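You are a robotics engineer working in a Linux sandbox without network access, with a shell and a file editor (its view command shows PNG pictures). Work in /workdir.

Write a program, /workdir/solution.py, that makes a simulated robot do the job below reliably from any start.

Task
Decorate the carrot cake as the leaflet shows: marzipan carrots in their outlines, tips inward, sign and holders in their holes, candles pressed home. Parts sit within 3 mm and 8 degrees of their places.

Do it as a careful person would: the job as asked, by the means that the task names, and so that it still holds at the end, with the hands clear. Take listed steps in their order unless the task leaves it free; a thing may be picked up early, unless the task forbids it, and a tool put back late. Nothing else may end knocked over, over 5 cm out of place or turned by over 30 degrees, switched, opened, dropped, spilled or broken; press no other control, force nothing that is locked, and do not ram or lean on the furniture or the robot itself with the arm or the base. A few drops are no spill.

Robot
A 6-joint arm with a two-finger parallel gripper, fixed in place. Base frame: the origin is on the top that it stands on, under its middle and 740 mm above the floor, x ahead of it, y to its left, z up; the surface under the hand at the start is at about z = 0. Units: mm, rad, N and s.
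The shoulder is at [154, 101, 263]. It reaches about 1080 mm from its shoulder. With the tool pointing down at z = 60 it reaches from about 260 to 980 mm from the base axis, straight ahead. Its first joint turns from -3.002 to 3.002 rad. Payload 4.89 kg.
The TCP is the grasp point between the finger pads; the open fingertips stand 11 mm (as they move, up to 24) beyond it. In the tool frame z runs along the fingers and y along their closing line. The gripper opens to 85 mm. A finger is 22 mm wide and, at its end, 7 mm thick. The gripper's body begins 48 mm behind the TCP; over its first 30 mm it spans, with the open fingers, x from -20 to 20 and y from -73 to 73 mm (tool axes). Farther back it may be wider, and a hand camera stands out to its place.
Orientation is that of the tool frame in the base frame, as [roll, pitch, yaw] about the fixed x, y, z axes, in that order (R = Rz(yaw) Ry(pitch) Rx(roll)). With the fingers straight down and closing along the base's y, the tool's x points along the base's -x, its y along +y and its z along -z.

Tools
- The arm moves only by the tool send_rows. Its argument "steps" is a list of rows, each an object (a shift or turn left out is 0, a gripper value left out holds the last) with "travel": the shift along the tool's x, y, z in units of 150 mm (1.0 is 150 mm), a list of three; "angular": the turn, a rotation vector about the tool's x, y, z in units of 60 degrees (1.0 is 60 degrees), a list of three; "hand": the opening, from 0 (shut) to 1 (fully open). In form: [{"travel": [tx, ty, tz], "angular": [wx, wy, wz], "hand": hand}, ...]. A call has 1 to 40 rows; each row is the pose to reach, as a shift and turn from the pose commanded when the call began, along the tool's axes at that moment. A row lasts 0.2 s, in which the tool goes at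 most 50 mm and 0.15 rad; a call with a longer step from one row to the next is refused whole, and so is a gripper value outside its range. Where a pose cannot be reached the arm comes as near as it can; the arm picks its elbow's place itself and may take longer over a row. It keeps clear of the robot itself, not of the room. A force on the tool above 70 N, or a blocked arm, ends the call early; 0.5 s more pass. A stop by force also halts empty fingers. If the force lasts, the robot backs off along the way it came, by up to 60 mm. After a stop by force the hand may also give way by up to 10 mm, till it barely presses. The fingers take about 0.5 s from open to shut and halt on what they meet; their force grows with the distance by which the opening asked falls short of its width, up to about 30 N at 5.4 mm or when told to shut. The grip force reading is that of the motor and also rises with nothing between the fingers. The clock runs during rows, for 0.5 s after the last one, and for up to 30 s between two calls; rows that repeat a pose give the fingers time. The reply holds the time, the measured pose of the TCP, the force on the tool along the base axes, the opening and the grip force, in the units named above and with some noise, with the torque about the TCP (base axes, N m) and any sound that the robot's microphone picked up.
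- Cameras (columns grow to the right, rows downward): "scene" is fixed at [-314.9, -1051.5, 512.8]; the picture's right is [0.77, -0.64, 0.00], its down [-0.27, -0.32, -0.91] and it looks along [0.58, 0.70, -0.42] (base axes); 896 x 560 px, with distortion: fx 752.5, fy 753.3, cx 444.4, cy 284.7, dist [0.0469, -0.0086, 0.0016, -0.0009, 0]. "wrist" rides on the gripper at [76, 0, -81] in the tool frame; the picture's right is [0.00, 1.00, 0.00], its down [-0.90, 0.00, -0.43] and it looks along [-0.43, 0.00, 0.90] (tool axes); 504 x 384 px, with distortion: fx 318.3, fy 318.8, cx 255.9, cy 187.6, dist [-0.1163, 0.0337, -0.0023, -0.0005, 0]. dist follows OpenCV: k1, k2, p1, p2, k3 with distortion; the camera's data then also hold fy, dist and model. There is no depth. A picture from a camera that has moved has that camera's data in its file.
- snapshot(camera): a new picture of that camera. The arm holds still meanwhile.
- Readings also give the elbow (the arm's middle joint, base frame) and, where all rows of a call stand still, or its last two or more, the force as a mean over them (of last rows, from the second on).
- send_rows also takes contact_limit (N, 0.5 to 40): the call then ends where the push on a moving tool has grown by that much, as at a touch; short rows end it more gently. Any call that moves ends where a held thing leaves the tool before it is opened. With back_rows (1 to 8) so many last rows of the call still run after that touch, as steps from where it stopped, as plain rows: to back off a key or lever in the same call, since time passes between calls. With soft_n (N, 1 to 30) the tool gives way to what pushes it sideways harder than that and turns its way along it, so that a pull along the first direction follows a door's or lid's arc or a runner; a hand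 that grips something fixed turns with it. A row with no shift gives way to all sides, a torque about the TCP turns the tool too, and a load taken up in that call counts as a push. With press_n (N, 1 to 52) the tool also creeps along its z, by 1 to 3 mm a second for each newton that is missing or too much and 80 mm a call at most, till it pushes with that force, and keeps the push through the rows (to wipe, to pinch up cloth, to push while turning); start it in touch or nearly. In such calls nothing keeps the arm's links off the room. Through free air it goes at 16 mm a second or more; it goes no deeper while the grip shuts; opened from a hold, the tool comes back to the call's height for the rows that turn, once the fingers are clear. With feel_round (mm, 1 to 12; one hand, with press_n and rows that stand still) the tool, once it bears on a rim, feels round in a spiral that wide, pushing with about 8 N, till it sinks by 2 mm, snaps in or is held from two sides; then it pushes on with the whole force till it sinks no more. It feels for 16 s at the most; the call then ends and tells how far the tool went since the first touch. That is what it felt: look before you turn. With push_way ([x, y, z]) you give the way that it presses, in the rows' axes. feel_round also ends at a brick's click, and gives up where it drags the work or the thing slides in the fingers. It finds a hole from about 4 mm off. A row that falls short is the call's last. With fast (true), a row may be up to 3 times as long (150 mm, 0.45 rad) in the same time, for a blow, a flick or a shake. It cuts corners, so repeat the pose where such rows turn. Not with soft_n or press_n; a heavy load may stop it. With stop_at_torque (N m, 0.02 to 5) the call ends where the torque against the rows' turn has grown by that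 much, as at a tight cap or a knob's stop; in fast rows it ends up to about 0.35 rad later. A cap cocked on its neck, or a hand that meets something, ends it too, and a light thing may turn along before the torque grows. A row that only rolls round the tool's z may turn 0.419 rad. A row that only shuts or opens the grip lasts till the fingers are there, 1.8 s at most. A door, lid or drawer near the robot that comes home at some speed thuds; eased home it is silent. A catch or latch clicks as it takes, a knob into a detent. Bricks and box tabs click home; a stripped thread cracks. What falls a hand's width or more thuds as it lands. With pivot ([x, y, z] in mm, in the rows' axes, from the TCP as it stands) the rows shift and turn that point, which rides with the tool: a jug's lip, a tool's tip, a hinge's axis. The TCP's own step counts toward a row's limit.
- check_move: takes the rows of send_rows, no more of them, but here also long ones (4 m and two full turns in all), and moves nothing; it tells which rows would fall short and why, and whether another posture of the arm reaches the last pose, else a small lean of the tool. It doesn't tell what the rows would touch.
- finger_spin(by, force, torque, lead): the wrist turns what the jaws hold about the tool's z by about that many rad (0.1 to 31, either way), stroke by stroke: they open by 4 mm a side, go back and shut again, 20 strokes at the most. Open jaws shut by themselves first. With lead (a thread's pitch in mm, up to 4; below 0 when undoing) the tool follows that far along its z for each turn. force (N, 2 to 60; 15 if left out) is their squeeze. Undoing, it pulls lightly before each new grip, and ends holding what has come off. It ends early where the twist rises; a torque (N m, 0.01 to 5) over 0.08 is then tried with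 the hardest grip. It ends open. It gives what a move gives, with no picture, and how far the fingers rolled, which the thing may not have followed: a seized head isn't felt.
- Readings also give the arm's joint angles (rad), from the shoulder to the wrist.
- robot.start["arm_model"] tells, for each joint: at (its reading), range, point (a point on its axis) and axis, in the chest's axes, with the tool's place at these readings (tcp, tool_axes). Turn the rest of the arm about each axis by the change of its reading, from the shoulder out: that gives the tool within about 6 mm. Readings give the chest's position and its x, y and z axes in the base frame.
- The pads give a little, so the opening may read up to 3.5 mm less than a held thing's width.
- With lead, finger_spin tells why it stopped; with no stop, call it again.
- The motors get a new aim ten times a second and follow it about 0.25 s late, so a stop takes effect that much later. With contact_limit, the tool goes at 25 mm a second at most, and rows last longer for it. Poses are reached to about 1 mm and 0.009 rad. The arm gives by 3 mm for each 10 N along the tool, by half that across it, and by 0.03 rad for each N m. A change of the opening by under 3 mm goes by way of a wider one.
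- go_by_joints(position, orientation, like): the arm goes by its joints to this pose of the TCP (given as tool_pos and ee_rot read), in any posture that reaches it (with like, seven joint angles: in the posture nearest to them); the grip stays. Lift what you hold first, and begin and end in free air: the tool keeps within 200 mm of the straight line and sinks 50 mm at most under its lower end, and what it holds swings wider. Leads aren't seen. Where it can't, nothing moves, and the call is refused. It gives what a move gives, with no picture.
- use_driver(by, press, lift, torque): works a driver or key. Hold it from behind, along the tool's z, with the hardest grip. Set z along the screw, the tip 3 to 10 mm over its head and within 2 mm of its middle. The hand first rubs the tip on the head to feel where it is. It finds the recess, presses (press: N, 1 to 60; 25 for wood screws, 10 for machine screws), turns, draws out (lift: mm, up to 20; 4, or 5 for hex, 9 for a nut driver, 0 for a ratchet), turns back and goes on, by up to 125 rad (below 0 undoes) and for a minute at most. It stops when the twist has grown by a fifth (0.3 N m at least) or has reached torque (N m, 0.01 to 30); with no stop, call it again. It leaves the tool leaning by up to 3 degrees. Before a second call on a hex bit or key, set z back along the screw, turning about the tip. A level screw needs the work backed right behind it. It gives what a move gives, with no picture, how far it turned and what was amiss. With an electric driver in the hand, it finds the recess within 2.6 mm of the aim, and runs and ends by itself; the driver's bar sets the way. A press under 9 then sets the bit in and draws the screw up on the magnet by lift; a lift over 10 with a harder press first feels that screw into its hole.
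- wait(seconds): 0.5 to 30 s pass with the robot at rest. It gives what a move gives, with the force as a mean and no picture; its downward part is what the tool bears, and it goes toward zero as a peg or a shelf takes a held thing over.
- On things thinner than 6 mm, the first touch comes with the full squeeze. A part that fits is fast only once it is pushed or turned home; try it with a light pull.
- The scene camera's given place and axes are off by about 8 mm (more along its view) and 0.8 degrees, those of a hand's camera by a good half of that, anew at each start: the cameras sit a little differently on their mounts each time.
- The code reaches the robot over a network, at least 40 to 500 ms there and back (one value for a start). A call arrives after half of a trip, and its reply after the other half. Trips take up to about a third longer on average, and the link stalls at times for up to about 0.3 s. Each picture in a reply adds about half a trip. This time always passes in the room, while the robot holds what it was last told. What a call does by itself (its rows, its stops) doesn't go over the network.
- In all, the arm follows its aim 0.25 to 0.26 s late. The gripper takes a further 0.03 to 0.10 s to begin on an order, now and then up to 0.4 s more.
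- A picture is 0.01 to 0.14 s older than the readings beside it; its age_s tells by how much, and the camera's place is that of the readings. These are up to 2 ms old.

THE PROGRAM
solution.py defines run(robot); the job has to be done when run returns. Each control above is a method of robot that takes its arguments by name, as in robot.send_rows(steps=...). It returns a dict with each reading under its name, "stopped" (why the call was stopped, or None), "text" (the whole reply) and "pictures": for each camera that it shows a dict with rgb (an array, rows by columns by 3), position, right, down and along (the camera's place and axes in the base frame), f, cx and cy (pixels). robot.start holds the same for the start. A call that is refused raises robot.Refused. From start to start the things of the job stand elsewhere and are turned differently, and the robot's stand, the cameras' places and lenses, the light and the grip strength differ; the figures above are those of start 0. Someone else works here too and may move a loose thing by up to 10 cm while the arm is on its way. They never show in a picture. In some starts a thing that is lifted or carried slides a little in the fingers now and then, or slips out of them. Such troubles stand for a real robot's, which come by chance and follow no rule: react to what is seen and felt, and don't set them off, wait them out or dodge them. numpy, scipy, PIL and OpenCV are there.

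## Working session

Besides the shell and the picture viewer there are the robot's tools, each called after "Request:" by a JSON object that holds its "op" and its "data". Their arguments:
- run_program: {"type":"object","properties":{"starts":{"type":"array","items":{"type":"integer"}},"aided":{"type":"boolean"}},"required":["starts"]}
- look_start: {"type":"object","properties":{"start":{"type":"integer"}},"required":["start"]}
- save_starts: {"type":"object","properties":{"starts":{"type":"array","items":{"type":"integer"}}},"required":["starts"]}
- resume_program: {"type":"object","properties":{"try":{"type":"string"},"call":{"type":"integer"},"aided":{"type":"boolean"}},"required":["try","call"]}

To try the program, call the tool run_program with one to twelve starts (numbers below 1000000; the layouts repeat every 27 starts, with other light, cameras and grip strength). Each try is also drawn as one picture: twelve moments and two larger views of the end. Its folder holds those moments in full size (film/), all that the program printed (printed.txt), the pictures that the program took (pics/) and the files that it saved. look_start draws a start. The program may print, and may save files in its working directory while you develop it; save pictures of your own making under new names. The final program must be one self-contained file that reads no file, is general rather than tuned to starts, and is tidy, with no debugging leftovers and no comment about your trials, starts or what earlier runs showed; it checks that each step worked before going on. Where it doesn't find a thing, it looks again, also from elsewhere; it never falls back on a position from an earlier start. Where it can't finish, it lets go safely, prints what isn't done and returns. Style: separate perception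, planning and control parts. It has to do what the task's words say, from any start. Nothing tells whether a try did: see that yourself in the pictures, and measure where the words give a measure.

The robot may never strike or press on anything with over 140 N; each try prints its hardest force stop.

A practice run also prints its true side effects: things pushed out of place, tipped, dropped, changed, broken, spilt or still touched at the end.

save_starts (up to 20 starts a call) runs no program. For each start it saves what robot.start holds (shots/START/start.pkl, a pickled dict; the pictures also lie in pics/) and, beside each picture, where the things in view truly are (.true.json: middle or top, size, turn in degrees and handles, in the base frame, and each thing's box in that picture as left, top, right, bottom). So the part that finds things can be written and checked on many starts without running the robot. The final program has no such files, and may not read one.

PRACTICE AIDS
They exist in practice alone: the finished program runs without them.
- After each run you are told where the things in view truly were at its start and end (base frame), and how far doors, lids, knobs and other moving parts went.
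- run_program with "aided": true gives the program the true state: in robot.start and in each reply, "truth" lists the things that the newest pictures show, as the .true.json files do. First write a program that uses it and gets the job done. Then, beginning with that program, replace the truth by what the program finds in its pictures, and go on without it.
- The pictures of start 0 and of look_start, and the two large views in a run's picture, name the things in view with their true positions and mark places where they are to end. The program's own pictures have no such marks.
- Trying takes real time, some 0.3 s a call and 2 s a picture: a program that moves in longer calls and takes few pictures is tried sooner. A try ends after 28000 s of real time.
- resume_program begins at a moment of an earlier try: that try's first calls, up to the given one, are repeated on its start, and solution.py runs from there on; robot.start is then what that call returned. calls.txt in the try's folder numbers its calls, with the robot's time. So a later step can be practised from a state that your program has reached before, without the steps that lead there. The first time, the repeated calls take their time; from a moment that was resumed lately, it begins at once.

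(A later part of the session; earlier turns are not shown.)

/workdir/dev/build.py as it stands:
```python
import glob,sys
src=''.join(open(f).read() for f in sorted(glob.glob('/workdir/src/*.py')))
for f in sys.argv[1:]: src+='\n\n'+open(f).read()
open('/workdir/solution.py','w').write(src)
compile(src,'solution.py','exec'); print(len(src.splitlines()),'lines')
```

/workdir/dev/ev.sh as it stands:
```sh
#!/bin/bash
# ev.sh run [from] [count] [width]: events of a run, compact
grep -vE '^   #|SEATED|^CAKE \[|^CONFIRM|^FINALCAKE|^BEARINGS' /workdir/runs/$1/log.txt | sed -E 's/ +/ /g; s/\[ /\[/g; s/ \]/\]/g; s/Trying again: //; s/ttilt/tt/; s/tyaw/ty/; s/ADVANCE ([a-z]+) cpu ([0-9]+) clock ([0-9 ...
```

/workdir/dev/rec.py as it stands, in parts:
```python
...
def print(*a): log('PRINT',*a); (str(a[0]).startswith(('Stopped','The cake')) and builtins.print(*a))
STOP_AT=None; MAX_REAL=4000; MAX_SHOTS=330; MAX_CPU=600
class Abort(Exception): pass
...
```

```bash
cd /workdir && cat src/40_arm.py src/60_hands.py
```

```text
# ======================================================================================
# Control
# ======================================================================================


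class Arm:
    """Moves the tool along poses given in the base frame, and reads the robot's senses."""

    def __init__(self, robot):
        self.robot, self.reading = robot, robot.start
        self.order, self.squeezing = FULL_OPENING, False
        self.heard = ""

    @property
    def pose(self):
        return pose_of(Rotation.from_euler("xyz", self.reading["ee_rot"]).as_matrix(), self.reading["tool_pos"])

    @property
    def opening(self):
        return float(self.reading["opening"])

    @property
    def holding(self):
        return self.squeezing and self.opening > self.order + 1.5

    def _steps(self, poses):
        """Rows for poses; their rotation vectors run on past half a turn without a jump."""
        moves = inverse(self.pose) @ poses
        steps, last = [], np.zeros(3)
        for move, vector in zip(moves, rotation_vector(moves)):
            last = min(vector, vector - 2 * np.pi * unit(vector), key=lambda option: gap(option, last))
            steps.append({"travel": (move[:3, 3] / 150).tolist(), "angular": (last / (60 * DEG)).tolist(),
                          "hand": self.order / FULL_OPENING})
        return steps

    def _send(self, steps, **options):
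        """Sends rows, and tells whether they were cut short."""
        try:
            self.reading = self.robot.send_rows(steps=steps, **options)
        except self.robot.Refused as refusal:
            raise Trouble(f"a move was refused: {refusal}") from refusal
        self.heard += "".join(line for line in self.reading["text"].splitlines() if "heard" in line)
        return bool(self.reading["stopped"]) or "out of reach" in self.reading["text"]

    def refusal(self, poses, then=()):
        """The first pose that the robot itself finds out of reach on a way and on through some more, or None."""
        some = np.unique(np.linspace(0, len(poses) - 1, 40 - len(then)).round().astype(int))
        poses = np.array([*poses[some], *then])
        try:
            row = re.search(r"fall short.*?row (\d+)", self.robot.check_move(steps=self._steps(poses))["text"])
        except self.robot.Refused:
            return poses[len(poses) // 2]
        return row and poses[int(row[1]) - 1]

    def follow(self, poses):
        """Goes through poses in free air."""
        while len(poses):
            turned = np.linalg.norm(rotation_vector(inverse(self.pose) @ poses[:39]), axis=1)
            count = max(int(np.cumprod(turned < 2.0).sum()), 1)
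            steps, poses = self._steps(poses[:count]), poses[count:]
            if self._send(steps if len(poses) else steps + steps[-1:]):
                raise Trouble(f"a move ended early: {self.reading['stopped'] or 'out of reach'}")

    def glide(self, goal, stride=12.0):
        """Goes straight to a pose in free air."""
        self.follow(straight(self.pose, goal, stride))

    def settle(self, goal, point):
        """Shifts the tool until a point that rides with it is where it would be at the goal."""
        for share in (0.9, 0.6):
            miss = carry(goal, point) - carry(self.pose, point)
            if np.linalg.norm(miss) > 0.65:
                self.follow(straight(self.pose, shift(share * miss) @ self.pose, 5.0))

    def feel(self, vector, limit, stride=1.0, **options):
        """Shifts the tool slowly until its push has grown by `limit` N, and tells whether it did."""
        poses = straight(self.pose, shift(vector) @ self.pose, max(stride, np.linalg.norm(vector) / 38))
        steps = self._steps(poses)
        return self._send(steps + steps[-1:], contact_limit=limit, **options)

    def open(self, opening):
        self.squeezing = False
        if abs(opening - self.order) > 0.5:
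            self.order = opening
            self._send(self._steps(self.pose[None]))

    def squeeze(self, width):
        """Grips with the full force, but shuts no farther than that takes, for the fingers grow as they shut."""
        self.open(max(width - 16, 0))
        self.squeezing = True

    def snapshot(self, mount):
        picture = self.robot.snapshot(camera="wrist")["pictures"]["wrist"]
        return View(picture, self.pose, self.opening, mount)

    def overview(self):
        return View(self.robot.snapshot(camera="scene")["pictures"]["scene"])


class Hands:
    """Takes things, and puts them on the cake or down on open ground."""

    # Where to feel for a hole; a thing that slides between the pads does so along the first axis.
    PROBES = [(0, 0), (2.2, 0), (-2.2, 0), (0, 1.8), (0, -1.8), *product((4.5, -4.5, 7, -7, 9.5, -9.5), [0])]

    def __init__(self, scout, grasps):
        self.scout, self.grasps, self.places = scout, grasps, grasps.places
        self.pilot, self.arm, self.world = scout.pilot, scout.arm, scout.world

    def pinch(self, part, pick, views):
        """Takes hold of a thing; tells False, without having touched it, if the arm cannot go all the way."""
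        arm, pad = self.arm, fingertip(pick.grip.width) * Z
        tool, halfway, far = backed(part.pose @ pick.grasp, [0, STAND_OFF / 2, STAND_OFF])
        leaving = backed(shift(self.grasps.way_out(part)) @ tool, [0, 25, 50])
        over, *onward = pick.put.course(pick.held)
        laden = Hand(pick.grip.width, carry(pick.held, part.kind.skin))
        arm.open(min(pick.opening, arm.order))
        if not self.pilot.travel(far, [halfway, tool, *leaving]) or self.pilot.way_to(over, onward, laden, part) is None:
            return False
        arm.open(pick.opening)
        self.scout.confirm(part, views)
        tool, far = backed(part.pose @ pick.grasp, [0, STAND_OFF])
        part.tried += (tool,)
        if not (self._come_in(tool, pad) and self._shut_on(pick.grip)):
            arm.open(pick.opening)
            arm.glide(far)
            raise Trouble(f"the fingers did not get hold of the {part.kind.name}")
        miss = carry(inverse(arm.pose) @ tool, pad) - pad
        self.world.parts.remove(part)
        self.world.held = replace(part, pose=shift(miss * [1, 0, 1]) @ pick.held)
        return True

    def shove(self, part, shove):
        """Shoves a thing with the shut fingers; tells False, without having moved, if the arm cannot go that way."""
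        arm, far = self.arm, backed(shove.start, [STAND_OFF])[0]
        onward = [shove.start, *backed(shift(shove.stroke) @ shove.start, [0, STAND_OFF])]
        arm.open(0)
        if not self.pilot.travel(far, then=onward):
            return False
        part.tried += (shove.start,)
        if self._come_in(shove.start, fingertip(0) * Z):
            for _ in range(4):
                left = shove.stroke - (arm.pose - shove.start)[:3, 3]
                if np.linalg.norm(left) < 5 or not arm.feel(left, 6.0, 2.5):
                    break
            self.scout.expect(part, shift(shove.way) @ part.pose)
        self._back_off()
        return True

    def _come_in(self, tool, point):
        """Comes along the tool's axis to a pose, and tells whether nothing was in the way."""
        near, far = backed(tool, [12, STAND_OFF])
        self.arm.glide(far)
        return self._reach(near, point, 5.0) and self._reach(tool, point, 2.0)

    def _reach(self, goal, point, stride):
        """Feels the way to a pose, and tells whether nothing was in the way."""
        if self.arm.feel(carry(goal, point) - carry(self.arm.pose, point), 4.0, stride):
            return gap(carry(goal, point), carry(self.arm.pose, point)) < 1.5
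        self.arm.settle(goal, point)
        return True

    def _shut_on(self, grip):
        self.arm.squeeze(grip.width)
        return self.arm.holding and -4 < self.arm.opening - grip.width < 3

    def lift(self, part):
        lifted = shift(self.grasps.way_out(part)) @ self.arm.pose
        self.arm.glide(lifted, 4.0)
        self.arm.glide(backed(lifted, [50])[0])

    def _puts(self, goals):
        return islice(self.places.puts(self.world.held.pose, self.arm.opening, goals, self.arm.pose, self.world.solids()), 30)

    def _hover(self, puts):
        """Brings the held thing over the first of some puts that the arm can get to, and gives that."""
        for put in puts:
            over, *onward = put.course(self.world.held.pose)
            if self.pilot.travel(over, onward):
                self.arm.glide(over)
                return put
        raise Trouble(f"the hand cannot bring the {self.world.held.kind.name} there")

    def _let_go(self):
        """Opens the fingers, and gives the thing that they held."""
        self.arm.open(min(self.arm.opening + 1 + LET_GO, FULL_OPENING))
        part, self.world.held = self.world.held, None
        return part

    def _back_off(self):
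        self.arm.glide(backed(self.arm.pose, [25])[0], 5.0)
        self.arm.glide(backed(self.arm.pose, [STAND_OFF - 25])[0])

    def _push_in(self, way):
        """Pushes the held thing along a way into its hole, giving way to the hole's sides."""
        self.arm.heard = ""
        self.arm.feel(way, 8.0, soft_n=1.5)
        if self.world.held.kind is CANDLE and self.arm.holding and "snap" not in self.arm.heard:
            self.arm.feel(4 * unit(way), 14.0, soft_n=1.5)

    def _lower(self, put, probe):
        """Lowers the held thing into its seat, and tells whether it got there; if not, it lifts it again."""
        arm, held, up = self.arm, self.world.held, put.pose[:3, 2]
        foot = carry(held.pose, held.kind.skin[:, 2].min() * Z)
        beside = unit(np.cross(up, arm.pose[:3, 1]))
        tool = shift(probe[0] * beside + probe[1] * np.cross(up, beside)) @ put.pose @ inverse(held.pose)
        rise, over = max(held.kind.depth - put.drop, 0) + 6, arm.pose
        arm.feel(carry(shift(rise * up) @ tool, foot) - carry(arm.pose, foot), 4.0, 4.0)
        arm.settle(shift(rise * up) @ tool, foot)
        way = -(rise + (0.3 if put.drop else 2.5)) * up
        if held.kind.depth:
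            self._push_in(way)
        else:
            arm.feel(way, 3.0)
        if not arm.holding:
            raise Trouble(f"the {held.kind.name} has left the fingers")
        short = (carry(arm.pose, foot) - carry(tool, foot)) @ up
        enough = 0.5 * (held.kind.depth - put.drop) - 1.4 if held.kind.depth else 7
        if "snap" in arm.heard if held.kind is CANDLE else short < enough:
            return True
        arm.glide(shift((rise - short) * up) @ arm.pose, 4.0)
        arm.glide(over)
        return False

    def _leave_in(self, seat):
        part = self._let_go()
        self.world.put_in(part, seat)
        self.world.parts.append(part)
        self._back_off()

    def seat(self, put):
        """Puts the held thing into a free place on the cake, as planned unless something has moved."""
        held, puts, probes, tracked, slides = self.world.held, [put], list(self.PROBES), False, 0
        while probes and slides < 4:
            put = self._hover(chain(puts, self._puts(self.places.seats(held.kind))))
            view, puts = self.scout.view(), [put]
            seen = held_as_seen(view, held.kind, held.pose)
            if seen is not held.pose:
                print(f"The {held.kind.name} has slid in the fingers.")
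                held.pose, puts, probes, slides = seen, [], list(self.PROBES), slides + 1
            elif not tracked and not self.scout.cake_stayed(view):
                cake, tracked = self.world.cake, True
                self.scout.track_cake()
                puts = [put.moved(self.world.cake @ inverse(cake))] * bool(alike(cake, self.world.cake, 2, 2 * DEG))
            elif self._lower(put, probes.pop(0)):
                return self._leave_in(put.seat)
        raise Trouble(f"the {held.kind.name} does not go into its place")

    def press(self, seat):
        """Pushes the held thing, which stands in its hole already, home."""
        held, up = self.world.held, self.world.cake[:3, 2]
        proud = (carry(self.arm.pose, held.position) - carry(self.world.cake, held.kind.seats[seat][:3, 3])) @ up
        self._push_in(-(proud + 2.5) * up)
        self._leave_in(seat)

    def _bench_puts(self):
        held = self.world.held
        spots = self.places.open_ground(held.kind, self.arm.pose[:3, 3] * [1, 1, 0])
        yield from self._puts(self.places.benches(held.kind, self.arm.opening, inverse(held.pose), spots))

    def set_down(self, *planned):
        """Puts the held thing down on open ground."""
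        put = self._hover(chain(planned, self._bench_puts()))
        self.arm.feel((put.course(self.world.held.pose)[1] - self.arm.pose)[:3, 3], 2.5, 1.5)
        self._release()

    def _release(self):
        part = self._let_go()
        self._expect_below(part)
        self._back_off()

    def _expect_below(self, part):
        """Takes note that a thing has left the hand."""
        pose = self.arm.pose @ part.pose
        pose[2, 3] = self.world.ground(pose[:3, 3]) + 8
        self.scout.expect(part, pose)

    def recover(self):
        """Leaves the hand empty and clear of things after a mishap; gives the thing that it has dropped, if any."""
        for step in (self.pilot.get_clear, self.set_down, self.pilot.get_clear, self.set_down, self._drop_gently):
            with suppress(Trouble):
                if self.world.held and self.arm.holding:
                    step()
        dropped, self.world.held = self.world.held, None
        if dropped:
            self._expect_below(dropped)
        with suppress(Trouble):
            self.pilot.get_clear()
        return dropped

    def _drop_gently(self):
        self.arm.feel(-self.pilot.hand.lowest(self.arm.pose) * Z, 3.0, 3.0)
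        self._release()


# ======================================================================================
# The job
# ======================================================================================


class Job:
    """Fills the places on the cake, sort by sort."""

    MOST_STEPS_IN_VAIN = 20

    def __init__(self, robot):
        self.world = World()
        paths = Paths(Kinematics(robot.start), self.world)
        self.grasps = Grasps(Places(paths))
        self.scout = Scout(Pilot(Arm(robot), paths))
        self.hands = Hands(self.scout, self.grasps)
        self.overview = View(robot.start["pictures"]["scene"])
        self.checked, self.dropped = True, None

    def _pinch(self, part, views, picks):
        """The first of some picks by which the hand has taken a thing, or None."""
        return next((pick for pick in islice(picks, 30) if self.hands.pinch(part, pick, views)), None)

    def _to_cake(self, part, views, least_hold):
        seat = self.world.seat_under(part)
        pick = self._pinch(part, views, self.grasps.for_seats(part, least_hold))
        if pick:
            self.checked = False
            if seat is None:
                self.hands.lift(part)
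                self.hands.seat(pick.put)
            else:
                self.hands.press(seat)
        return bool(pick)

    def _to_open_ground(self, part, views, least_hold):
        pick = self._pinch(part, views, self.grasps.for_benches(part, least_hold))
        if pick:
            self.world.held.failures -= 1
            self.hands.lift(part)
            self.hands.set_down(pick.put)
        return bool(pick)

    def _shove(self, part):
        return any(self.hands.shove(part, shove) for shove in self.grasps.shoves(part))

    def _advance(self, part, views):
        """Seats a thing, or moves it so that it can be seated later."""
        part.failures += 1
        self.checked &= not self.world.on_cake(part)
        if not (self._to_cake(part, views, FIRM)
                or self.grasps.lies_well(part) and self._to_cake(part, views, WEAK)
                or self._to_open_ground(part, views, FIRM)
                or self._shove(part)
                or self._to_cake(part, views, WEAK)
                or self._to_open_ground(part, views, WEAK)):
            part.tried = ()
            raise Trouble(f"the hand cannot get at a {part.kind.name}")

    def _step(self):
        """Sees first to a thing that was dropped, then to checking the cake, then to the leaflet's next thing."""
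        dropped, self.dropped = self.dropped, None
        if dropped:
            part, views = self.scout.find(dropped.kind, latest=True)
            if self.world.on_cake(part):
                self._advance(part, views)
        elif not self.checked:
            self.scout.inspect()
            self.checked = True
        else:
            self._advance(*self.scout.find(self.world.lacking()[0]))

    def work(self):
        self.scout.get_bearings(self.overview)
        for kind in (CARROT, HOLDER):
            self.scout.search(kind, len(kind.seats))
        fewest, steps_in_vain = len(self.world.lacking()), 0
        while self.world.lacking() or not self.checked:
            try:
                self._step()
            except Trouble as trouble:
                print(f"Trying again: {trouble}.")
                self.checked &= self.world.held is None
                self.dropped = self.hands.recover()
            steps_in_vain += 1
            if self.checked and len(self.world.lacking()) < fewest:
                fewest, steps_in_vain = len(self.world.lacking()), 0
            if steps_in_vain > self.MOST_STEPS_IN_VAIN:
                raise Trouble("it has taken too many tries")


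def run(robot):
    job = Job(robot)
    try:
        job.work()
        print("The cake is decorated.")
    except (Trouble, Missing) as trouble:
        job.hands.recover()
        left = ", ".join(kind.name for kind in job.world.lacking())
        print(f"Stopped: {trouble}. Not on the cake: {left or 'nothing, but the last check is missing'}.")
```

```bash
cd /workdir && cat src/50_scout.py
```

```text
class Pilot:
    """Brings the hand from one place to another."""

    def __init__(self, arm, paths):
        self.arm, self.paths, self.world = arm, paths, paths.world

    @property
    def hand(self):
        held = self.world.held
        return Hand(self.arm.opening) if held is None else Hand(self.arm.opening, carry(held.pose, held.kind.skin))

    def way_to(self, goal, then=(), hand=None, without=None):
        """Rows to a pose, if the robot agrees to them and to going on through some more poses; else None."""
        if self.paths.from_refused(self.paths.kinematics.joints(np.array([goal, *then]))[0]).min() < 0:
            return None
        rows = self.paths.route(self.arm.pose, goal, hand or self.hand, without)
        refused = None if rows is None else self.arm.refusal(rows, then)
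        if refused is None:
            return rows
        self.paths.shun(refused)
        return None

    def travel(self, goal, then=()):
        """Goes to a pose if there is a way, and one on through some more poses; tells whether it went."""
        rows = self.way_to(goal, then)
        if rows is not None:
            self.arm.follow(rows)
        return rows is not None

    def get_clear(self):
        """Feels the way out of a tight spot, and up from among the things."""
        for _ in range(6):
            ways = (way for way in self.paths.escapes(self.arm.pose, self.hand)
                    if self.arm.refusal(straight(self.arm.pose, shift(way) @ self.arm.pose, 12)) is None)
            way = next(ways, None)
            if way is None:
                return
            self.arm.feel(way, 5.0, 5.0)


class Scout:
    """Takes the hand's camera round, and keeps what is known of the world up to date."""

    CALIBRATION_VIEWS = ((190, 5), (170, 35), (250, 35), (170, 35), (220, 35))
    SEARCH_ROUNDS = 3

    def __init__(self, pilot):
        self.pilot, self.arm, self.world = pilot, pilot.arm, pilot.world
        self.mount, self.cast, self.first_view = CAMERA_MOUNT, None, None
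        self.cells = grid(*(np.arange(low + 10, high, 20) for low, high in WORK_AREA.T), [0])
        self.looks, self.likeliest = np.zeros(len(self.cells), int), np.array([-40.0, 0, 0])

    def view(self):
        view = self.arm.snapshot(self.mount)
        view.cast = view.cast if self.cast is None else self.cast
        return view

    def look(self, target, distance, **manner):
        """A view of a point, or None if the arm can get to no place from which it shows."""
        hand = self.pilot.hand if self.world.held else Hand(FULL_OPENING)
        for farther in (1, 1.35):
            poses = self.pilot.paths.viewpoints(self.arm.pose, target, distance * farther, hand, self.mount, **manner)
            if any(self.pilot.travel(pose) for pose in islice(poses, 10)):
                if not self.world.held:
                    self.arm.open(FULL_OPENING)
                return self.view()
        return None

    def looks_at(self, target, distance, leans, earlier=(), **manner):
        """Views of a point from different sides."""
        views = []
        for lean in leans:
            views.append(self.look(target, distance, earlier=[*earlier, *views], lean=lean * DEG, **manner))
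            if views[-1] is None:
                raise Trouble("the camera cannot get there")
        return views

    # ---- The board, the cake and the camera's own place

    def get_bearings(self, first_overview):
        self._find_board(first_overview)
        for _ in range(3):
            views = self._calibrate(self._find_cake())
            if views:
                break
        else:
            raise Trouble("the cake's top does not show clearly")
        self.cast = colour_cast(views, self.world.board)
        for view in views:
            view.cast = self.cast
        self.world.board = fit_board(views, self.world)[0]
        self.world.parts += [Part(kind, self.world.board @ home) for kind in LEAFLET_ORDER for home in kind.homes]
        for view in views:
            self._notice(view)

    def _find_board(self, overview):
        views = [overview]
        for heading in np.array([0, -45, 45, -80, 80]) * DEG:
            self.world.board = find_board(views)
            if self.world.board is not None:
                view = self.look(carry(self.world.board, [-60, 0, 40]), 350, height=200, lean=10 * DEG)
                if view is not None:
                    view.cast = self.cast = colour_cast([view], self.world.board)
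                    self.world.board, count = fit_board([view], self.world)
                    if count > 30:
                        self.first_view = view
                        return
            self.world.board = None
            view = self.look(carry(turn(Z, heading), 500 * X), 440, height=290) or self.arm.overview()
            view.cast = colour_cast([view])
            views = [*(earlier for earlier in views if earlier.tool is not None), view]
        raise Trouble("the board is nowhere to be seen")

    def _find_cake(self):
        """The cake's rough pose, by wide views over the board."""
        for place in ([-60, 0], [-60, 0], [-150, 150], [-150, -150], [20, 180], [20, -180]):
            target = carry(self.world.board, [*place, 40])
            view, self.first_view = self.first_view or self.look(target, 350, height=200), None
            if view is not None:
                cake, score = spot_cake(view, target, 280)
                if score > 0.1:
                    return cake
        raise Trouble("the cake is nowhere to be seen")

    def _calibrate(self, rough):
        """Measures the camera's mount and the cake's pose together; gives the views, or None if they disagree."""
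        self.world.cake, views, marks = rough, [], []
        for distance, lean in self.CALIBRATION_VIEWS:
            view = self.look(rough[:3, 3], distance, earlier=views, lean=lean * DEG, height=115, roll=75 * DEG)
            found = view and cake_alone(view, rough[:3, 3])
            if found:
                views.append(view)
                self.world.cake, marks = found[0], marks + found[1]
        if len(views) < 4:
            return None
        _, cake = calibrate(views, marks, self.world.cake)
        marks = cake_marks(views, cake, (), 3)
        mount, cake = calibrate(views, marks, cake)
        if min(support([some for some in marks if some.view is view], cake) for view in views) < 35:
            return None
        self.mount, self.world.cake = mount, cake
        return views

    def _covers(self, view):
        """Convex shapes that may hide the cake's top."""
        things = [(part.kind, part.pose) for part in self.world.seated()]
        things += [(held.kind, view.tool @ held.pose) for held in [self.world.held] if held]
        return [carry(pose, points) for kind, pose in things for _, points in kind.pieces]

    def _cake_in(self, views, guess, spread):
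        """The cake's pose near a guess, if the views bear one out."""
        move = guess @ inverse(self.world.cake)
        covers = [carry(move, points) for points in self._covers(views[-1])]
        cake, marks = fit_cake(views, Belief(guess, spread, guess), covers)
        return cake if support(marks, cake) > 16 * len(views) else None

    def cake_stayed(self, view):
        """Whether a view shows the cake where it was."""
        cake = self._cake_in([view], self.world.cake, [2, 2, 0.3, 0.003, 0.003, 0.03])
        return cake is not None and np.abs(carry(cake, RINGS) - carry(self.world.cake, RINGS)).max() < 1.0

    def track_cake(self):
        """Measures the cake's pose anew, wherever it is now, and gives the views that show it."""
        guess = self.world.cake
        for _ in range(4):
            views = self.looks_at(guess[:3, 3], 200, (20, 20), height=115)
            cake = self._cake_in(views, guess, [3, 3, 1, 0.01, 0.01, 0.03])
            if cake is None:
                cake = self._cake_in(views, spot_cake(views[-1], guess[:3, 3], 120)[0], [10, 10, 6, 0.1, 0.1, 0.1])
            if cake is not None:
                self.world.move_cake(cake)
                return views
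            guess = self._find_cake()
            self.world.move_cake(guess)
        raise Trouble("the cake's top does not show clearly")

    def _in_place(self, part, pose, score, views):
        """Whether views show a thing in its seat. A white holder on white icing shows by hiding its ring."""
        if part.kind is HOLDER:
            return max(ring_shown(view, self.world.cake, HOLDER_HOLES[part.seat]) for view in views) < 0.5
        return score > 0.42 and self.world.fits_seat(part.kind, pose, part.seat)

    def inspect(self):
        """Looks at everything on the cake; what is not in its place counts as loose again."""
        views, doubtful = self.track_cake(), self.world.seated()
        for more in (True, True, False):
            fits = {part: fit_part(views, part.kind, Belief(part.pose, [2, 2, 2, 0.06, 0.06, 0.08]), self.world)
                    for part in doubtful}
            doubtful = [part for part, fit in fits.items() if not self._in_place(part, *fit, views)]
            if not doubtful:
                return
            if more:
                views = views[-2:] + self.looks_at(doubtful[0].position, 190, (28, 28), views, height=115)
        for part in doubtful:
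            print(f"A {part.kind.name} is not in its place.")
            self.expect(part, fits[part][0], sure=fits[part][1] > 0.42)

    # ---- Loose things

    def _sought(self):
        return [kind for kind in LEAFLET_ORDER
                if sum(part.kind is kind and part.sure for part in self.world.parts) < len(kind.seats)]

    def _notice(self, view, least_score=0.56):
        """Adds the loose things that a view shows, and marks off the ground that it shows."""
        for kind in self._sought():
            for pose, score in spot_parts([view], kind, self.world):
                if score > least_score and all(gap(pose[:3, 3], part.position) > 18 for part in self.world.parts):
                    self.world.parts.append(Part(kind, pose, sure=False))
        points = carry(self.world.board, self.cells + 16 * Z)
        shown = view.read(cv2.erode(view.clear, np.ones((21, 21)), borderValue=0), view.project(points)) > 0.9
        shown &= (np.linalg.norm(view.eye - points, axis=1) < 440) & (angle_between(view.eye - points, Z) < 48 * DEG)
        self.looks += shown & self.world.in_sight(view.eye, points)

    def search(self, kind, count):
        """Looks over the table, least seen parts first, until so many loose things of a kind are known."""
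        points = carry(self.world.board, self.cells + 16 * Z)
        walls = [solid.moved(self.world.cake) for solid in CAKE_SOLIDS[1:2]] + ROBOT_STAND[1:2]
        self.looks[clearance(walls, points[:, None], 1) < 0] = self.SEARCH_ROUNDS
        likely = np.exp(-np.linalg.norm((self.cells - self.likeliest)[:, :2] / [200, 300], axis=1) ** 2)
        apart = np.linalg.norm(self.cells[:, None] - self.cells, axis=-1)
        while len(self.world.loose(kind)) < count and self.looks.min() < self.SEARCH_ROUNDS:
            done = self.looks.min()
            worth = np.exp(-(apart / 130) ** 2) @ (likely * (self.looks == done))
            cell = np.argmax(worth * (self.looks == done))
            view = self.look(points[cell], 320 - 40 * done, height=125, lean=(8 + 12 * done) * DEG)
            if view is not None:
                self._notice(view, 0.56 - 0.08 * done)
            self.looks[(apart[cell] < 65) & (self.looks == done)] += 1

    def expect(self, part, pose, sure=False):
        """Takes note that a thing is loose, and about here."""
        self.world.parts = [other for other in self.world.parts if other is not part]
        self.world.parts.append(replace(part, pose=pose, seat=None, sure=sure))
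        self.looks[:], self.likeliest = 0, carry(inverse(self.world.board), pose[:3, 3])

    def examine(self, part):
        """Measures a loose thing and its neighbours from close by; gives the views, or None if it is gone."""
        tall = part.position[2] - self.world.ground(part.position) > 15
        views = self.looks_at(part.position, 190, (40, 40) if tall and part.kind is not HOLDER else (20, 20), height=55)
        middle = part.position.copy()
        for kind in {part.kind, CARROT, HOLDER}:
            fits = [fit_part(views, kind, Belief(known.pose, [3, 3, 2, 0.1, 0.1, 0.1]), self.world)
                    for known in self.world.near(kind, middle, 15) if known.sure and known.seat is None]
            fits = [settled(views, kind, *fit, self.world) for fit in fits]
            if kind is not part.kind or not fits or fits[0][1] < 0.6 or kind in (CARROT, HOLDER):
                fits += spot_parts(views, kind, self.world, middle, 110 if kind is part.kind else 65)
            self._merge(kind, fits, part)
        return views if part in self.world.parts else None

    def _merge(self, kind, fits, examined):
        """Brings the known things of a kind into line with fresh fits."""
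        white_on_white = kind is examined.kind is HOLDER and self.world.on_cake(examined)
        confirmed, least_score = [], 0.36 if white_on_white else 0.48
        for pose, score in sorted(fits, key=lambda fit: -fit[1]):
            if score > least_score and all(gap(pose[:3, 3], other.position) > 12 for other in confirmed):
                known = [part for part in self.world.near(kind, pose[:3, 3], 25) if part not in confirmed]
                if not known:
                    known = [Part(kind, pose, sure=False)]
                    self.world.parts += known
                if known[0].seat is None:
                    known[0].pose = upright_frame(kind, pose)
                    known[0].sure |= known[0] is examined
                confirmed.append(known[0])
        if examined.kind is kind and examined not in confirmed:
            self.world.parts.remove(examined)
            if examined.sure:
                self.looks[:], self.likeliest = 0, carry(inverse(self.world.board), examined.position)

    def _turn_of(self, part):
        """Sorts loose things: those on the cake first, those that gave trouble last, else by distance."""
        return part.failures - 2 * self.world.on_cake(part), gap(part.position, self.arm.pose[:3, 3])

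    def find(self, kind, latest=False):
        """A loose thing of a kind, or the one that was let go last, freshly measured; and the views of it."""
        count = len(self.world.loose(kind)) if latest else 1
        for _ in range(12):
            self.search(kind, count)
            loose = self.world.loose(kind)
            if not loose:
                break
            part = loose[-1] if latest else min(loose, key=self._turn_of)
            part.failures += 1
            views = self.examine(part)
            if views:
                part.failures -= 1
                return part, views
        raise Missing(f"no further {kind.name} is to be seen")

    def confirm(self, part, views):
        """Refines a thing's pose by a view from where the hand is, and makes sure that it is still there."""
        view = self.view()
        pose, score = fit_part([*views, view], part.kind, Belief(part.pose, [1, 1, 1, 0.05, 0.05, 0.05]),
                               self.world, (1.5, 1))
        fits = agreement([view], part.kind, pose, self.world)
        if len(fits) > 20 and fits.mean() < 0.3:
            raise Trouble(f"the {part.kind.name} is no longer where it was")
        pose = settled([*views, view], part.kind, pose, score, self.world)[0]
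        part.pose = nearest_spin(part.kind, pose, part.pose)
```

```bash
cd /workdir && sed -i 's/MAX_REAL=4000; MAX_SHOTS=330; MAX_CPU=600/MAX_REAL=6000; MAX_SHOTS=330; MAX_CPU=750/' dev/rec.py && ./py dev/build.py dev/rec.py && ./py -c "import solution" && ls runs | tail -8
```

```text
2522 lines
019_start0
019_start28
019_start30
019_start31
020_start27
020_start30
020_start31
020_start34
```

Request:
{"op": "run_program", "data": {"starts": [62,41,43,53,47,34], "aided": true}}

```text
start 62: the program ran to its end; ended at 1459 s after 885 calls; force stops 0; side effects: none; picture: runs/025_start62/film.png
truly, at the start (base frame, mm): carrot cake middle [485.0, -191.0, 46.0], turned 97.0 degrees; candle holder middle [404.0, -399.0, 18.0], turned 24.0 degrees; candle holder middle [254.0, -445.0, 19.0], turned -72.0 degrees; candle holder middle [197.0, -313.0, 17.0], turned 155.0 degrees; candle holder middle [161.0, -315.0, 8.0], turned -111.0 degrees; marzipan carrot middle [777.0, -400.0, 7.0], turned -73.0 degrees; marzipan carrot middle [660.0, -154.0, 7.0], turned 1.0 degrees; marzipan carrot middle [724.0, -240.0, 7.0], turned -92.0 degrees; birthday sign middle [660.0, -409.0, 48.0], turned -180.0 degrees; birthday candle middle [270.0, -207.0, 41.0], turned 0.0 degrees; birthday candle middle [270.0, -262.0, 41.0], turned 0.0 degrees; birthday candle middle [270.0, -317.0, 41.0], turned 0.0 degrees; birthday candle middle [270.0, -372.0, 41.0], turned 0.0 degrees; leaflet middle [480.0, -572.0, 133.0], turned 180.0 degrees
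truly, at the end (base frame, mm): carrot cake middle [485.0, -191.0, 46.0], turned 97.0 degrees; candle holder middle [443.0, -158.0, 77.0], turned -170.0 degrees; candle holder middle [518.0, -149.0, 77.0], turned -49.0 degrees; candle holder middle [452.0, -234.0, 77.0], turned 69.0 degrees; candle holder middle [528.0, -224.0, 77.0], turned 125.0 degrees; marzipan carrot middle [491.0, -235.0, 85.0], turned -83.0 degrees; marzipan carrot middle [529.0, -188.0, 83.0], turned 9.0 degrees; marzipan carrot middle [479.0, -148.0, 85.0], turned 97.0 degrees; birthday sign middle [420.0, -199.0, 92.0], turned 97.0 degrees; birthday candle middle [443.0, -158.0, 115.0], turned 24.0 degrees; birthday candle middle [452.0, -234.0, 115.0], turned 20.0 degrees; birthday candle middle [528.0, -224.0, 115.0], turned 37.0 degrees; birthday candle middle [518.0, -149.0, 115.0], turned 50.0 degrees; cake board middle [480.0, -312.0, 16.0], turned 180.0 degrees; leaflet middle [480.0, -572.0, 133.0], turned 180.0 degrees
The cake is decorated.

start 41: the program ran to its end; ended at 1250 s after 745 calls; force stops 0; side effects: none; picture: runs/025_start41/film.png
truly, at the start (base frame, mm): carrot cake middle [312.0, -420.0, 46.0], turned -90.0 degrees; candle holder middle [287.0, -602.0, 18.0], turned -109.0 degrees; candle holder middle [382.0, -750.0, 8.0], turned 61.0 degrees; candle holder middle [442.0, -335.0, 18.0], turned 110.0 degrees; candle holder middle [181.0, -458.0, 18.0], turned -179.0 degrees; marzipan carrot middle [66.0, -251.0, 7.0], turned -110.0 degrees; marzipan carrot middle [88.0, -474.0, 7.0], turned -43.0 degrees; marzipan carrot middle [251.0, -234.0, 17.0], turned 60.0 degrees; birthday sign middle [409.0, -240.0, 48.0], turned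 -90.0 degrees; birthday candle middle [207.0, -630.0, 41.0], turned 90.0 degrees; birthday candle middle [262.0, -630.0, 41.0], turned 90.0 degrees; birthday candle middle [317.0, -630.0, 41.0], turned 90.0 degrees; birthday candle middle [372.0, -630.0, 41.0], turned 90.0 degrees; cake board middle [312.0, -420.0, 16.0], turned -90.0 degrees; leaflet middle [572.0, -420.0, 133.0], turned -90.0 degrees
truly, at the end (base frame, mm): carrot cake middle [312.0, -420.0, 46.0], turned -90.0 degrees; candle holder middle [287.0, -602.0, 18.0], turned -109.0 degrees; candle holder middle [351.0, -382.0, 77.0], turned -152.0 degrees; candle holder middle [274.0, -382.0, 77.0], turned -91.0 degrees; candle holder middle [274.0, -458.0, 77.0], turned 124.0 degrees; marzipan carrot middle [268.0, -420.0, 85.0], turned 179.0 degrees; marzipan carrot middle [312.0, -464.0, 85.0], turned -90.0 degrees; marzipan carrot middle [312.0, -376.0, 85.0], turned 91.0 degrees; birthday candle middle [207.0, -630.0, 41.0], turned 90.0 degrees; birthday candle middle [262.0, -630.0, 41.0], turned 90.0 degrees; birthday candle middle [317.0, -630.0, 41.0], turned 90.0 degrees; birthday candle middle [372.0, -630.0, 41.0], turned 90.0 degrees; cake board middle [312.0, -420.0, 16.0], turned -90.0 degrees; leaflet middle [572.0, -420.0, 133.0], turned -90.0 degrees
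Stopped: it has taken too many tries. Not on the cake: holder, sign, candle, candle, candle, candle.

start 43: the program ran to its end; ended at 1082 s after 702 calls; force stops 0; side effects: none; picture: runs/025_start43/film.png
truly, at the start (base frame, mm): carrot cake middle [212.0, -470.0, 46.0], turned -90.0 degrees; candle holder middle [60.0, -324.0, 12.0], turned 28.0 degrees; candle holder middle [54.0, -300.0, 8.0], turned -15.0 degrees; candle holder middle [186.0, -737.0, 7.0], turned -46.0 degrees; candle holder middle [274.0, -340.0, 18.0], turned -78.0 degrees; marzipan carrot middle [238.0, -150.0, 7.0], turned -68.0 degrees; marzipan carrot middle [311.0, -195.0, 7.0], turned 175.0 degrees; marzipan carrot middle [42.0, -516.0, 7.0], turned 102.0 degrees; birthday sign middle [309.0, -290.0, 48.0], turned -90.0 degrees; birthday candle middle [107.0, -680.0, 41.0], turned 90.0 degrees; birthday candle middle [162.0, -680.0, 41.0], turned 90.0 degrees; birthday candle middle [217.0, -680.0, 41.0], turned 90.0 degrees; birthday candle middle [272.0, -680.0, 41.0], turned 90.0 degrees; leaflet middle [472.0, -470.0, 133.0], turned -90.0 degrees; cake board middle [212.0, -470.0, 16.0], turned -90.0 degrees
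truly, at the end (base frame, mm): carrot cake middle [212.0, -470.0, 46.0], turned -90.0 degrees; candle holder middle [250.0, -432.0, 77.0], turned 14.0 degrees; candle holder middle [173.0, -432.0, 77.0], turned -13.0 degrees; candle holder middle [251.0, -508.0, 77.0], turned 48.0 degrees; candle holder middle [173.0, -509.0, 77.0], turned 133.0 degrees; marzipan carrot middle [212.0, -513.0, 85.0], turned -90.0 degrees; marzipan carrot middle [168.0, -471.0, 85.0], turned -180.0 degrees; marzipan carrot middle [213.0, -426.0, 85.0], turned 90.0 degrees; birthday sign middle [276.0, -470.0, 92.0], turned -90.0 degrees; birthday candle middle [173.0, -432.0, 115.0], turned 91.0 degrees; birthday candle middle [173.0, -509.0, 115.0], turned 91.0 degrees; birthday candle middle [251.0, -508.0, 115.0], turned 105.0 degrees; birthday candle middle [250.0, -432.0, 115.0], turned 87.0 degrees; cake board middle [212.0, -470.0, 16.0], turned -90.0 degrees; leaflet middle [472.0, -470.0, 133.0], turned -90.0 degrees
The cake is decorated.

start 53: the program ran to its end; ended at 1375 s after 784 calls; force stops 0; side effects: none; picture: runs/025_start53/film.png
truly, at the start (base frame, mm): carrot cake middle [262.0, -470.0, 46.0], turned -90.0 degrees; candle holder middle [126.0, -660.0, 18.0], turned -157.0 degrees; candle holder middle [123.0, -699.0, 18.0], turned 101.0 degrees; candle holder middle [98.0, -594.0, 17.0], turned -101.0 degrees; candle holder middle [331.0, -725.0, 8.0], turned 111.0 degrees; marzipan carrot middle [101.0, -312.0, 7.0], turned -91.0 degrees; marzipan carrot middle [220.0, -290.0, 17.0], turned -82.0 degrees; marzipan carrot middle [121.0, -410.0, 17.0], turned 108.0 degrees; birthday sign middle [359.0, -290.0, 48.0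], turned -90.0 degrees; birthday candle middle [157.0, -680.0, 41.0], turned 90.0 degrees; birthday candle middle [212.0, -680.0, 41.0], turned 90.0 degrees; birthday candle middle [267.0, -680.0, 41.0], turned 90.0 degrees; birthday candle middle [322.0, -680.0, 41.0], turned 90.0 degrees; leaflet middle [522.0, -470.0, 133.0], turned -90.0 degrees; cake board middle [262.0, -470.0, 16.0], turned -90.0 degrees
truly, at the end (base frame, mm): carrot cake middle [260.0, -471.0, 46.0], turned -90.0 degrees; candle holder middle [222.0, -433.0, 77.0], turned -118.0 degrees; candle holder middle [298.0, -432.0, 77.0], turned -133.0 degrees; candle holder middle [222.0, -509.0, 77.0], turned 117.0 degrees; candle holder middle [299.0, -510.0, 77.0], turned 144.0 degrees; marzipan carrot middle [215.0, -471.0, 85.0], turned 179.0 degrees; marzipan carrot middle [259.0, -516.0, 85.0], turned -90.0 degrees; marzipan carrot middle [259.0, -426.0, 85.0], turned 91.0 degrees; birthday sign middle [325.0, -471.0, 92.0], turned -90.0 degrees; birthday candle middle [222.0, -433.0, 115.0], turned 92.0 degrees; birthday candle middle [222.0, -509.0, 115.0], turned 93.0 degrees; birthday candle middle [299.0, -510.0, 115.0], turned 92.0 degrees; birthday candle middle [298.0, -432.0, 115.0], turned 107.0 degrees; cake board middle [260.0, -471.0, 16.0], turned -89.0 degrees; leaflet middle [522.0, -470.0, 133.0], turned -90.0 degrees
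The cake is decorated.

start 47: the program ran to its end; ended at 144 s after 7 calls; force stops 0; side effects: none; picture: runs/025_start47/film.png
truly, at the start (base frame, mm): carrot cake middle [262.0, -470.0, 46.0], turned -90.0 degrees; candle holder middle [107.0, -387.0, 11.0], turned -135.0 degrees; candle holder middle [221.0, -778.0, 17.0], turned -66.0 degrees; candle holder middle [-6.0, -526.0, 8.0], turned 83.0 degrees; candle holder middle [55.0, -614.0, 17.0], turned 168.0 degrees; marzipan carrot middle [93.0, -305.0, 5.0], turned -105.0 degrees; marzipan carrot middle [105.0, -447.0, 13.0], turned -132.0 degrees; birthday sign middle [359.0, -290.0, 48.0], turned -90.0 degrees; birthday candle middle [157.0, -680.0, 41.0], turned 90.0 degrees; birthday candle middle [212.0, -680.0, 41.0], turned 90.0 degrees; birthday candle middle [267.0, -680.0, 41.0], turned 90.0 degrees; birthday candle middle [322.0, -680.0, 41.0], turned 90.0 degrees
truly, at the end (base frame, mm): carrot cake middle [262.0, -470.0, 46.0], turned -90.0 degrees; candle holder middle [107.0, -387.0, 11.0], turned -135.0 degrees; candle holder middle [221.0, -778.0, 17.0], turned -66.0 degrees; candle holder middle [-6.0, -526.0, 8.0], turned 83.0 degrees; candle holder middle [55.0, -614.0, 17.0], turned 168.0 degrees; marzipan carrot middle [93.0, -305.0, 5.0], turned -105.0 degrees; marzipan carrot middle [105.0, -447.0, 13.0], turned -132.0 degrees; birthday sign middle [359.0, -290.0, 48.0], turned -90.0 degrees; birthday candle middle [157.0, -680.0, 41.0], turned 90.0 degrees; birthday candle middle [212.0, -680.0, 41.0], turned 90.0 degrees; birthday candle middle [267.0, -680.0, 41.0], turned 90.0 degrees; birthday candle middle [322.0, -680.0, 41.0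], turned 90.0 degrees
Stopped: the board is nowhere to be seen. Not on the cake: carrot, carrot, carrot, holder, holder, holder, holder, sign, candle, candle, candle, candle.

start 34: the program ran to its end; ended at 877 s after 609 calls; force stops 0; side effects: none; picture: runs/025_start34/film.png
truly, at the start (base frame, mm): carrot cake middle [518.0, -147.0, 46.0], turned -45.0 degrees; candle holder middle [778.0, -314.0, 17.0], turned -33.0 degrees; candle holder middle [579.0, -14.0, 18.0], turned 114.0 degrees; candle holder middle [756.0, -272.0, 8.0], turned -91.0 degrees; candle holder middle [709.0, -356.0, 17.0], turned -71.0 degrees; marzipan carrot middle [337.0, -225.0, 7.0], turned 138.0 degrees; marzipan carrot middle [291.0, -173.0, 7.0], turned -39.0 degrees; marzipan carrot middle [386.0, 50.0, 17.0], turned -175.0 degrees; birthday sign middle [459.0, 48.0, 48.0], turned -45.0 degrees; birthday candle middle [592.0, -370.0, 41.0], turned 135.0 degrees; birthday candle middle [631.0, -331.0, 41.0], turned 135.0 degrees; birthday candle middle [670.0, -292.0, 41.0], turned 135.0 degrees; birthday candle middle [709.0, -253.0, 41.0], turned 135.0 degrees; leaflet middle [701.0, 37.0, 133.0], turned -45.0 degrees; cake board middle [518.0, -147.0, 16.0], turned -45.0 degrees
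truly, at the end (base frame, mm): carrot cake middle [518.0, -147.0, 46.0], turned -45.0 degrees; candle holder middle [464.0, -147.0, 77.0], turned -40.0 degrees; candle holder middle [518.0, -201.0, 77.0], turned 168.0 degrees; candle holder middle [518.0, -94.0, 77.0], turned -132.0 degrees; candle holder middle [572.0, -147.0, 77.0], turned -125.0 degrees; marzipan carrot middle [486.0, -116.0, 85.0], turned 135.0 degrees; marzipan carrot middle [548.0, -178.0, 85.0], turned -46.0 degrees; marzipan carrot middle [487.0, -178.0, 85.0], turned -134.0 degrees; birthday sign middle [562.0, -103.0, 92.0], turned -45.0 degrees; birthday candle middle [464.0, -147.0, 115.0], turned 136.0 degrees; birthday candle middle [518.0, -201.0, 115.0], turned 132.0 degrees; birthday candle middle [572.0, -147.0, 115.0], turned 133.0 degrees; birthday candle middle [518.0, -94.0, 115.0], turned 135.0 degrees; cake board middle [518.0, -147.0, 16.0], turned -45.0 degrees; leaflet middle [701.0, 37.0, 133.0], turned -45.0 degrees
The cake is decorated.
```

```bash
cd /workdir; for s in 62 41 43 53 47 34; do tail -1 runs/025_start$s/log.txt; done; cat runs/025_start47/log.txt | cut -c1-200 | head -30; dev/ev.sh 025_start41 1 60 400
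```

```text
real 1655 cpu 192 shots 134 clock 1458.4
real 1494 cpu 244 shots 130 clock 1249.6
real 1334 cpu 150 shots 118 clock 1081.6
real 1577 cpu 176 shots 126 clock 1374.4
real 318 cpu 165 shots 5 clock 144.2
real 1104 cpu 118 shots 100 clock 876.8
   #1 snap 0 scene _find_board
   #2 snap 1 scene _find_board
   #3 snap 2 scene _find_board
   #4 snap 3 scene _find_board
   #5 snap 4 scene _find_board
   #7 t=144.2 rows 9 {'contact_limit': 5.0} [-202.3, -738.5, 464.0] [ 180.    0. -180.] F [-0.4, 0.2, 0.3] o 85.2 0.1  
PRINT Stopped: the board is nowhere to be seen. Not on the cake: carrot, carrot, carrot, holder, holder, holder, holder, sign, candle, candle, candle, candle.
real 318 cpu 165 shots 5 clock 144.2

FIND  | EX carrot [91.1 -476.9 6.5] tilt 0 yaw -43 err [-0.5 0.5 -0.5] tt 0 ty -43.0 | c36 | TOOK carrot grip 0 o32>15.7 0 pad(0,5)  | HOVER 2 d0 0 pt0 | LOW True 
FIND  | EX carrot [253.7 -229.8 16.5] tilt 0 yaw 60 err [0.2 -0.1 -0.5] tt 0 ty 60.0 | c41 | TOOK carrot grip 0 o32>15.5 0 pad(0,5)  | HOVER 0 d0 0 pt0 | LOW True 
FIND  | EX carrot [64.6 -256.1 6.5] tilt 0 yaw -110 err [0.3 -0.4 -0.5] tt 0 ty -110.0 | c44 | TOOK carrot grip 0 o40>16.7 45v pad(7,3) skew20 bench | HOVER -1 d0 30v pt15
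FIND  | EX carrot [61.4 -674.4 7.5] tilt 67 yaw -28 err [0. -0.1 0.1] tt 68 ty -29.0 | c48 | TOOK carrot grip 1 o32>14.7 9v pad(0,4) bench | HOVER -1 d0 59^ pt39
FIND  | EX carrot [75.7 -699.4 8.] tilt 35 yaw 1 err [-0.3 -0.4 3.4] tt 164 ty -3.0 | c53 | TOOK carrot grip 0 o32>15.3 5 pad(0,3) bench | HOVER -1 d0 36^ pt28
FIND  | EX carrot [89.6 -733.5 6.7] tilt 130 yaw 11 err [-0.2 -0.4 0.6] tt 128 ty 12.0 | c58 | TOOK carrot grip 0 o32>15.1 46v pad(7,3) bench | HOVER -1 d2 65^ pt47
FIND  | EX carrot [54.8 -655. 8.] GONE | EX carrot [57.7 -682.3 6.8] tilt 132 yaw -66 err [-0.3 -0.8 0.6] tt 128 ty -65.0 | c63 | TOOK carrot grip 0 o32>15.2 32v pad(5,3) bench | HOVER -1 d7 68^ pt51
FIND  | EX carrot [92.9 -661.3 8.] GONE | EX carrot [63.7 -641.4 6.7] tilt 128 yaw -169 err [-0.5 0.6 0.6] tt 128 ty -168.0 | c68 | TOOK carrot grip 0 o32>14.9 62^ pad(-9,4) bench | HOVER -1 d0 53v pt47
FIND  | EX carrot [89.5 -650. 6.8] tilt 128 yaw 152 err [-0.2 -0.3 0.7] tt 128 ty 153.0 | c71 | TOOK carrot grip 0 o32>15.4 6 pad(0,3) bench | HOVER -1 d0 26^ pt108
FIND  | EX carrot [66.1 -691.7 7.1] tilt 116 yaw -171 err [-0. 0. 1.1] tt 115 ty -171.0 | c75 | TOOK carrot grip 1 o32>14.4 63^ pad(-8,7) bench | HOVER -1 d1 51v pt45
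FIND  | EX carrot [77.2 -651.1 8.] GONE | EX carrot [115.7 -667.9 6.5] tilt 0 yaw -74 err [-0.7 -0.1 -0.5] tt 0 ty -75.0 | c81 | TOOK carrot grip 0 o32>15.8 0 pad(0,5)  | HOVER 1 d0 0 pt0 | LOW True 
FIND  | EX holder [180.9 -447.9 18.] tilt 90 yaw 90 err [-0.1 0.6 -0.] tt 92 ty -179.0 | c85 | TOOK holder grip 1 o32>3.9 14^ pad(2,3) bench | HOVER -1 d0 15^ pt90
FIND  | EX holder [86.6 -651.6 8.] tilt 90 yaw 50 err [-0.5 0.2 -0.] tt 90 ty 140.0 | c89 | TOOK holder grip 0 o32>15.7 15v pad(-0,3)  | HOVER 2 d6 75^ pt0 | LOW True 
FIND  | EX holder [290.9 -576.6 39.] GONE | EX holder [277.6 -598.8 18.] tilt 90 yaw 161 err [-0.4 0.1 -0.] tt 92 ty -109.0 | c98
PRINT the hand cannot get at a holder.
FIND  | EX holder [390.3 -754.9 8.] tilt 90 yaw -28 err [-0. -0.4 -0.] tt 92 ty 61.0 | c102 | TOOK holder grip 0 o32>16.0 15v pad(-4,3)  | HOVER 0 d6 75^ pt0 | CAKE? | HOVER 0 d6 75^ pt0 | LOW True 
FIND  | EX holder [451.5 -331.4 18.] tilt 90 yaw 19 err [0.5 0.5 -0.] tt 92 ty 110.0 | c110 | TOOK holder grip 0 o32>16.2 0 pad(0,5) bench | HOVER -1 d0 0 pt90
FIND  | EX holder [372. -122.6 7.9] tilt 90 yaw 17 err [-0.1 0.6 -0.1] tt 90 ty 107.0 | c116 | TOOK holder grip 0 o32>15.6 45v pad(5,3)  | HOVER 3 d6 44^ pt0 | CAKE? | HOVER 3 d6 44^ pt0 | LOW True 
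FIND  | EX holder [277.7 -598.8 18.] tilt 90 yaw 161 err [-0.2 0.2 -0.] tt 92 ty -109.0 | c124
PRINT the hand cannot get at a holder.
FIND  | EX holder [277.7 -598.6 18.] tilt 90 yaw 161 err [-0.4 0.3 0.] tt 92 ty -109.0 | c130
PRINT the hand cannot get at a holder.
FIND  | EX holder [277.8 -598.6 18.] tilt 90 yaw 161 err [-0.2 0.3 -0.] tt 92 ty -109.0 | c137
PRINT the hand cannot get at a holder.
FIND  | EX holder [277.8 -598.7 18.] tilt 90 yaw 161 err [-0.2 0.2 -0.] tt 92 ty -109.0 | c143
PRINT the hand cannot get at a holder.
FIND  | EX holder [277.7 -598.7 18.] tilt 90 yaw 162 err [-0.3 0.2 0.] tt 92 ty -109.0 | c149
PRINT the hand cannot get at a holder.
FIND  | EX holder [277.9 -598.7 18.] tilt 90 yaw 161 err [-0.2 0.2 -0.] tt 92 ty -109.0 | c155
PRINT the hand cannot get at a holder.
FIND  | EX holder [277.9 -598.8 18.] tilt 90 yaw 161 err [-0.1 0.2 0.] tt 92 ty -109.0 | c161
PRINT the hand cannot get at a holder.
FIND  | EX holder [277.8 -598.4 18.] tilt 90 yaw 161 err [-0.2 0.5 0.] tt 92 ty -109.0 | c167
PRINT the hand cannot get at a holder.
FIND  | EX holder [277.6 -598.7 18.] tilt 90 yaw 161 err [-0.4 0.3 -0.] tt 92 ty -109.0 | c173
PRINT the hand cannot get at a holder.
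FIND  | EX holder [278.5 -598.5 18.] tilt 90 yaw 161 err [0.5 0.4 -0.] tt 92 ty -109.0 | c179
PRINT the hand cannot get at a holder.
FIND  | EX holder [277.8 -598.5 18.] tilt 90 yaw 161 err [-0.2 0.4 -0.] tt 92 ty -109.0 | c185
PRINT the hand cannot get at a holder.
FIND  | EX holder [277.7 -598.7 18.] tilt 90 yaw 160 err [-0.3 0.1 -0.] tt 92 ty -109.0 | c190
PRINT the hand cannot get at a holder.
FIND  | EX holder [277.8 -598.7 18.] tilt 90 yaw 161 err [-0.2 0.3 -0.] tt 92 ty -109.0 | c196
PRINT the hand cannot get at a holder.
FIND  | EX holder [277.7 -598.7 18.] tilt 90 yaw 161 err [-0.3 0.2 -0.] tt 92 ty -109.0 | c202
PRINT the hand cannot get at a holder.
FIND  | EX holder [277.9 -598.7 18.] tilt 90 yaw 161 err [-0.1 0.2 0.] tt 92 ty -109.0 | c209
PRINT the hand cannot get at a holder.
FIND  | EX holder [277.6 -598.7 18.] tilt 90 yaw 161 err [-0.4 0.2 0.] tt 92 ty -109.0 | c215
PRINT the hand cannot get at a holder.
FIND  | EX holder [277.7 -598.7 17.9] tilt 90 yaw 161 err [-0.3 0.2 -0.1] tt 92 ty -109.0 | c221
PRINT the hand cannot get at a holder.
FIND  | EX holder [277.9 -598.8 18.] tilt 90 yaw 161 err [-0.1 0.1 -0.] tt 92 ty -109.0 | c226
PRINT the hand cannot get at a holder.
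FIND  | EX holder [278. -598.9 18.] tilt 90 yaw 162 err [-0. 0.1 0.] tt 92 ty -109.0 | c231
PRINT the hand cannot get at a holder.
FIND  | EX holder [277.8 -599. 18.] tilt 90 yaw 161 err [-0.2 -0.1 -0.] tt 92 ty -109.0 | c237
PRINT the hand cannot get at a holder.
FIND  | EX holder [277.9 -598.6 18.] tilt 90 yaw 161 err [-0.1 0.3 -0.] tt 92 ty -109.0 | c241
```

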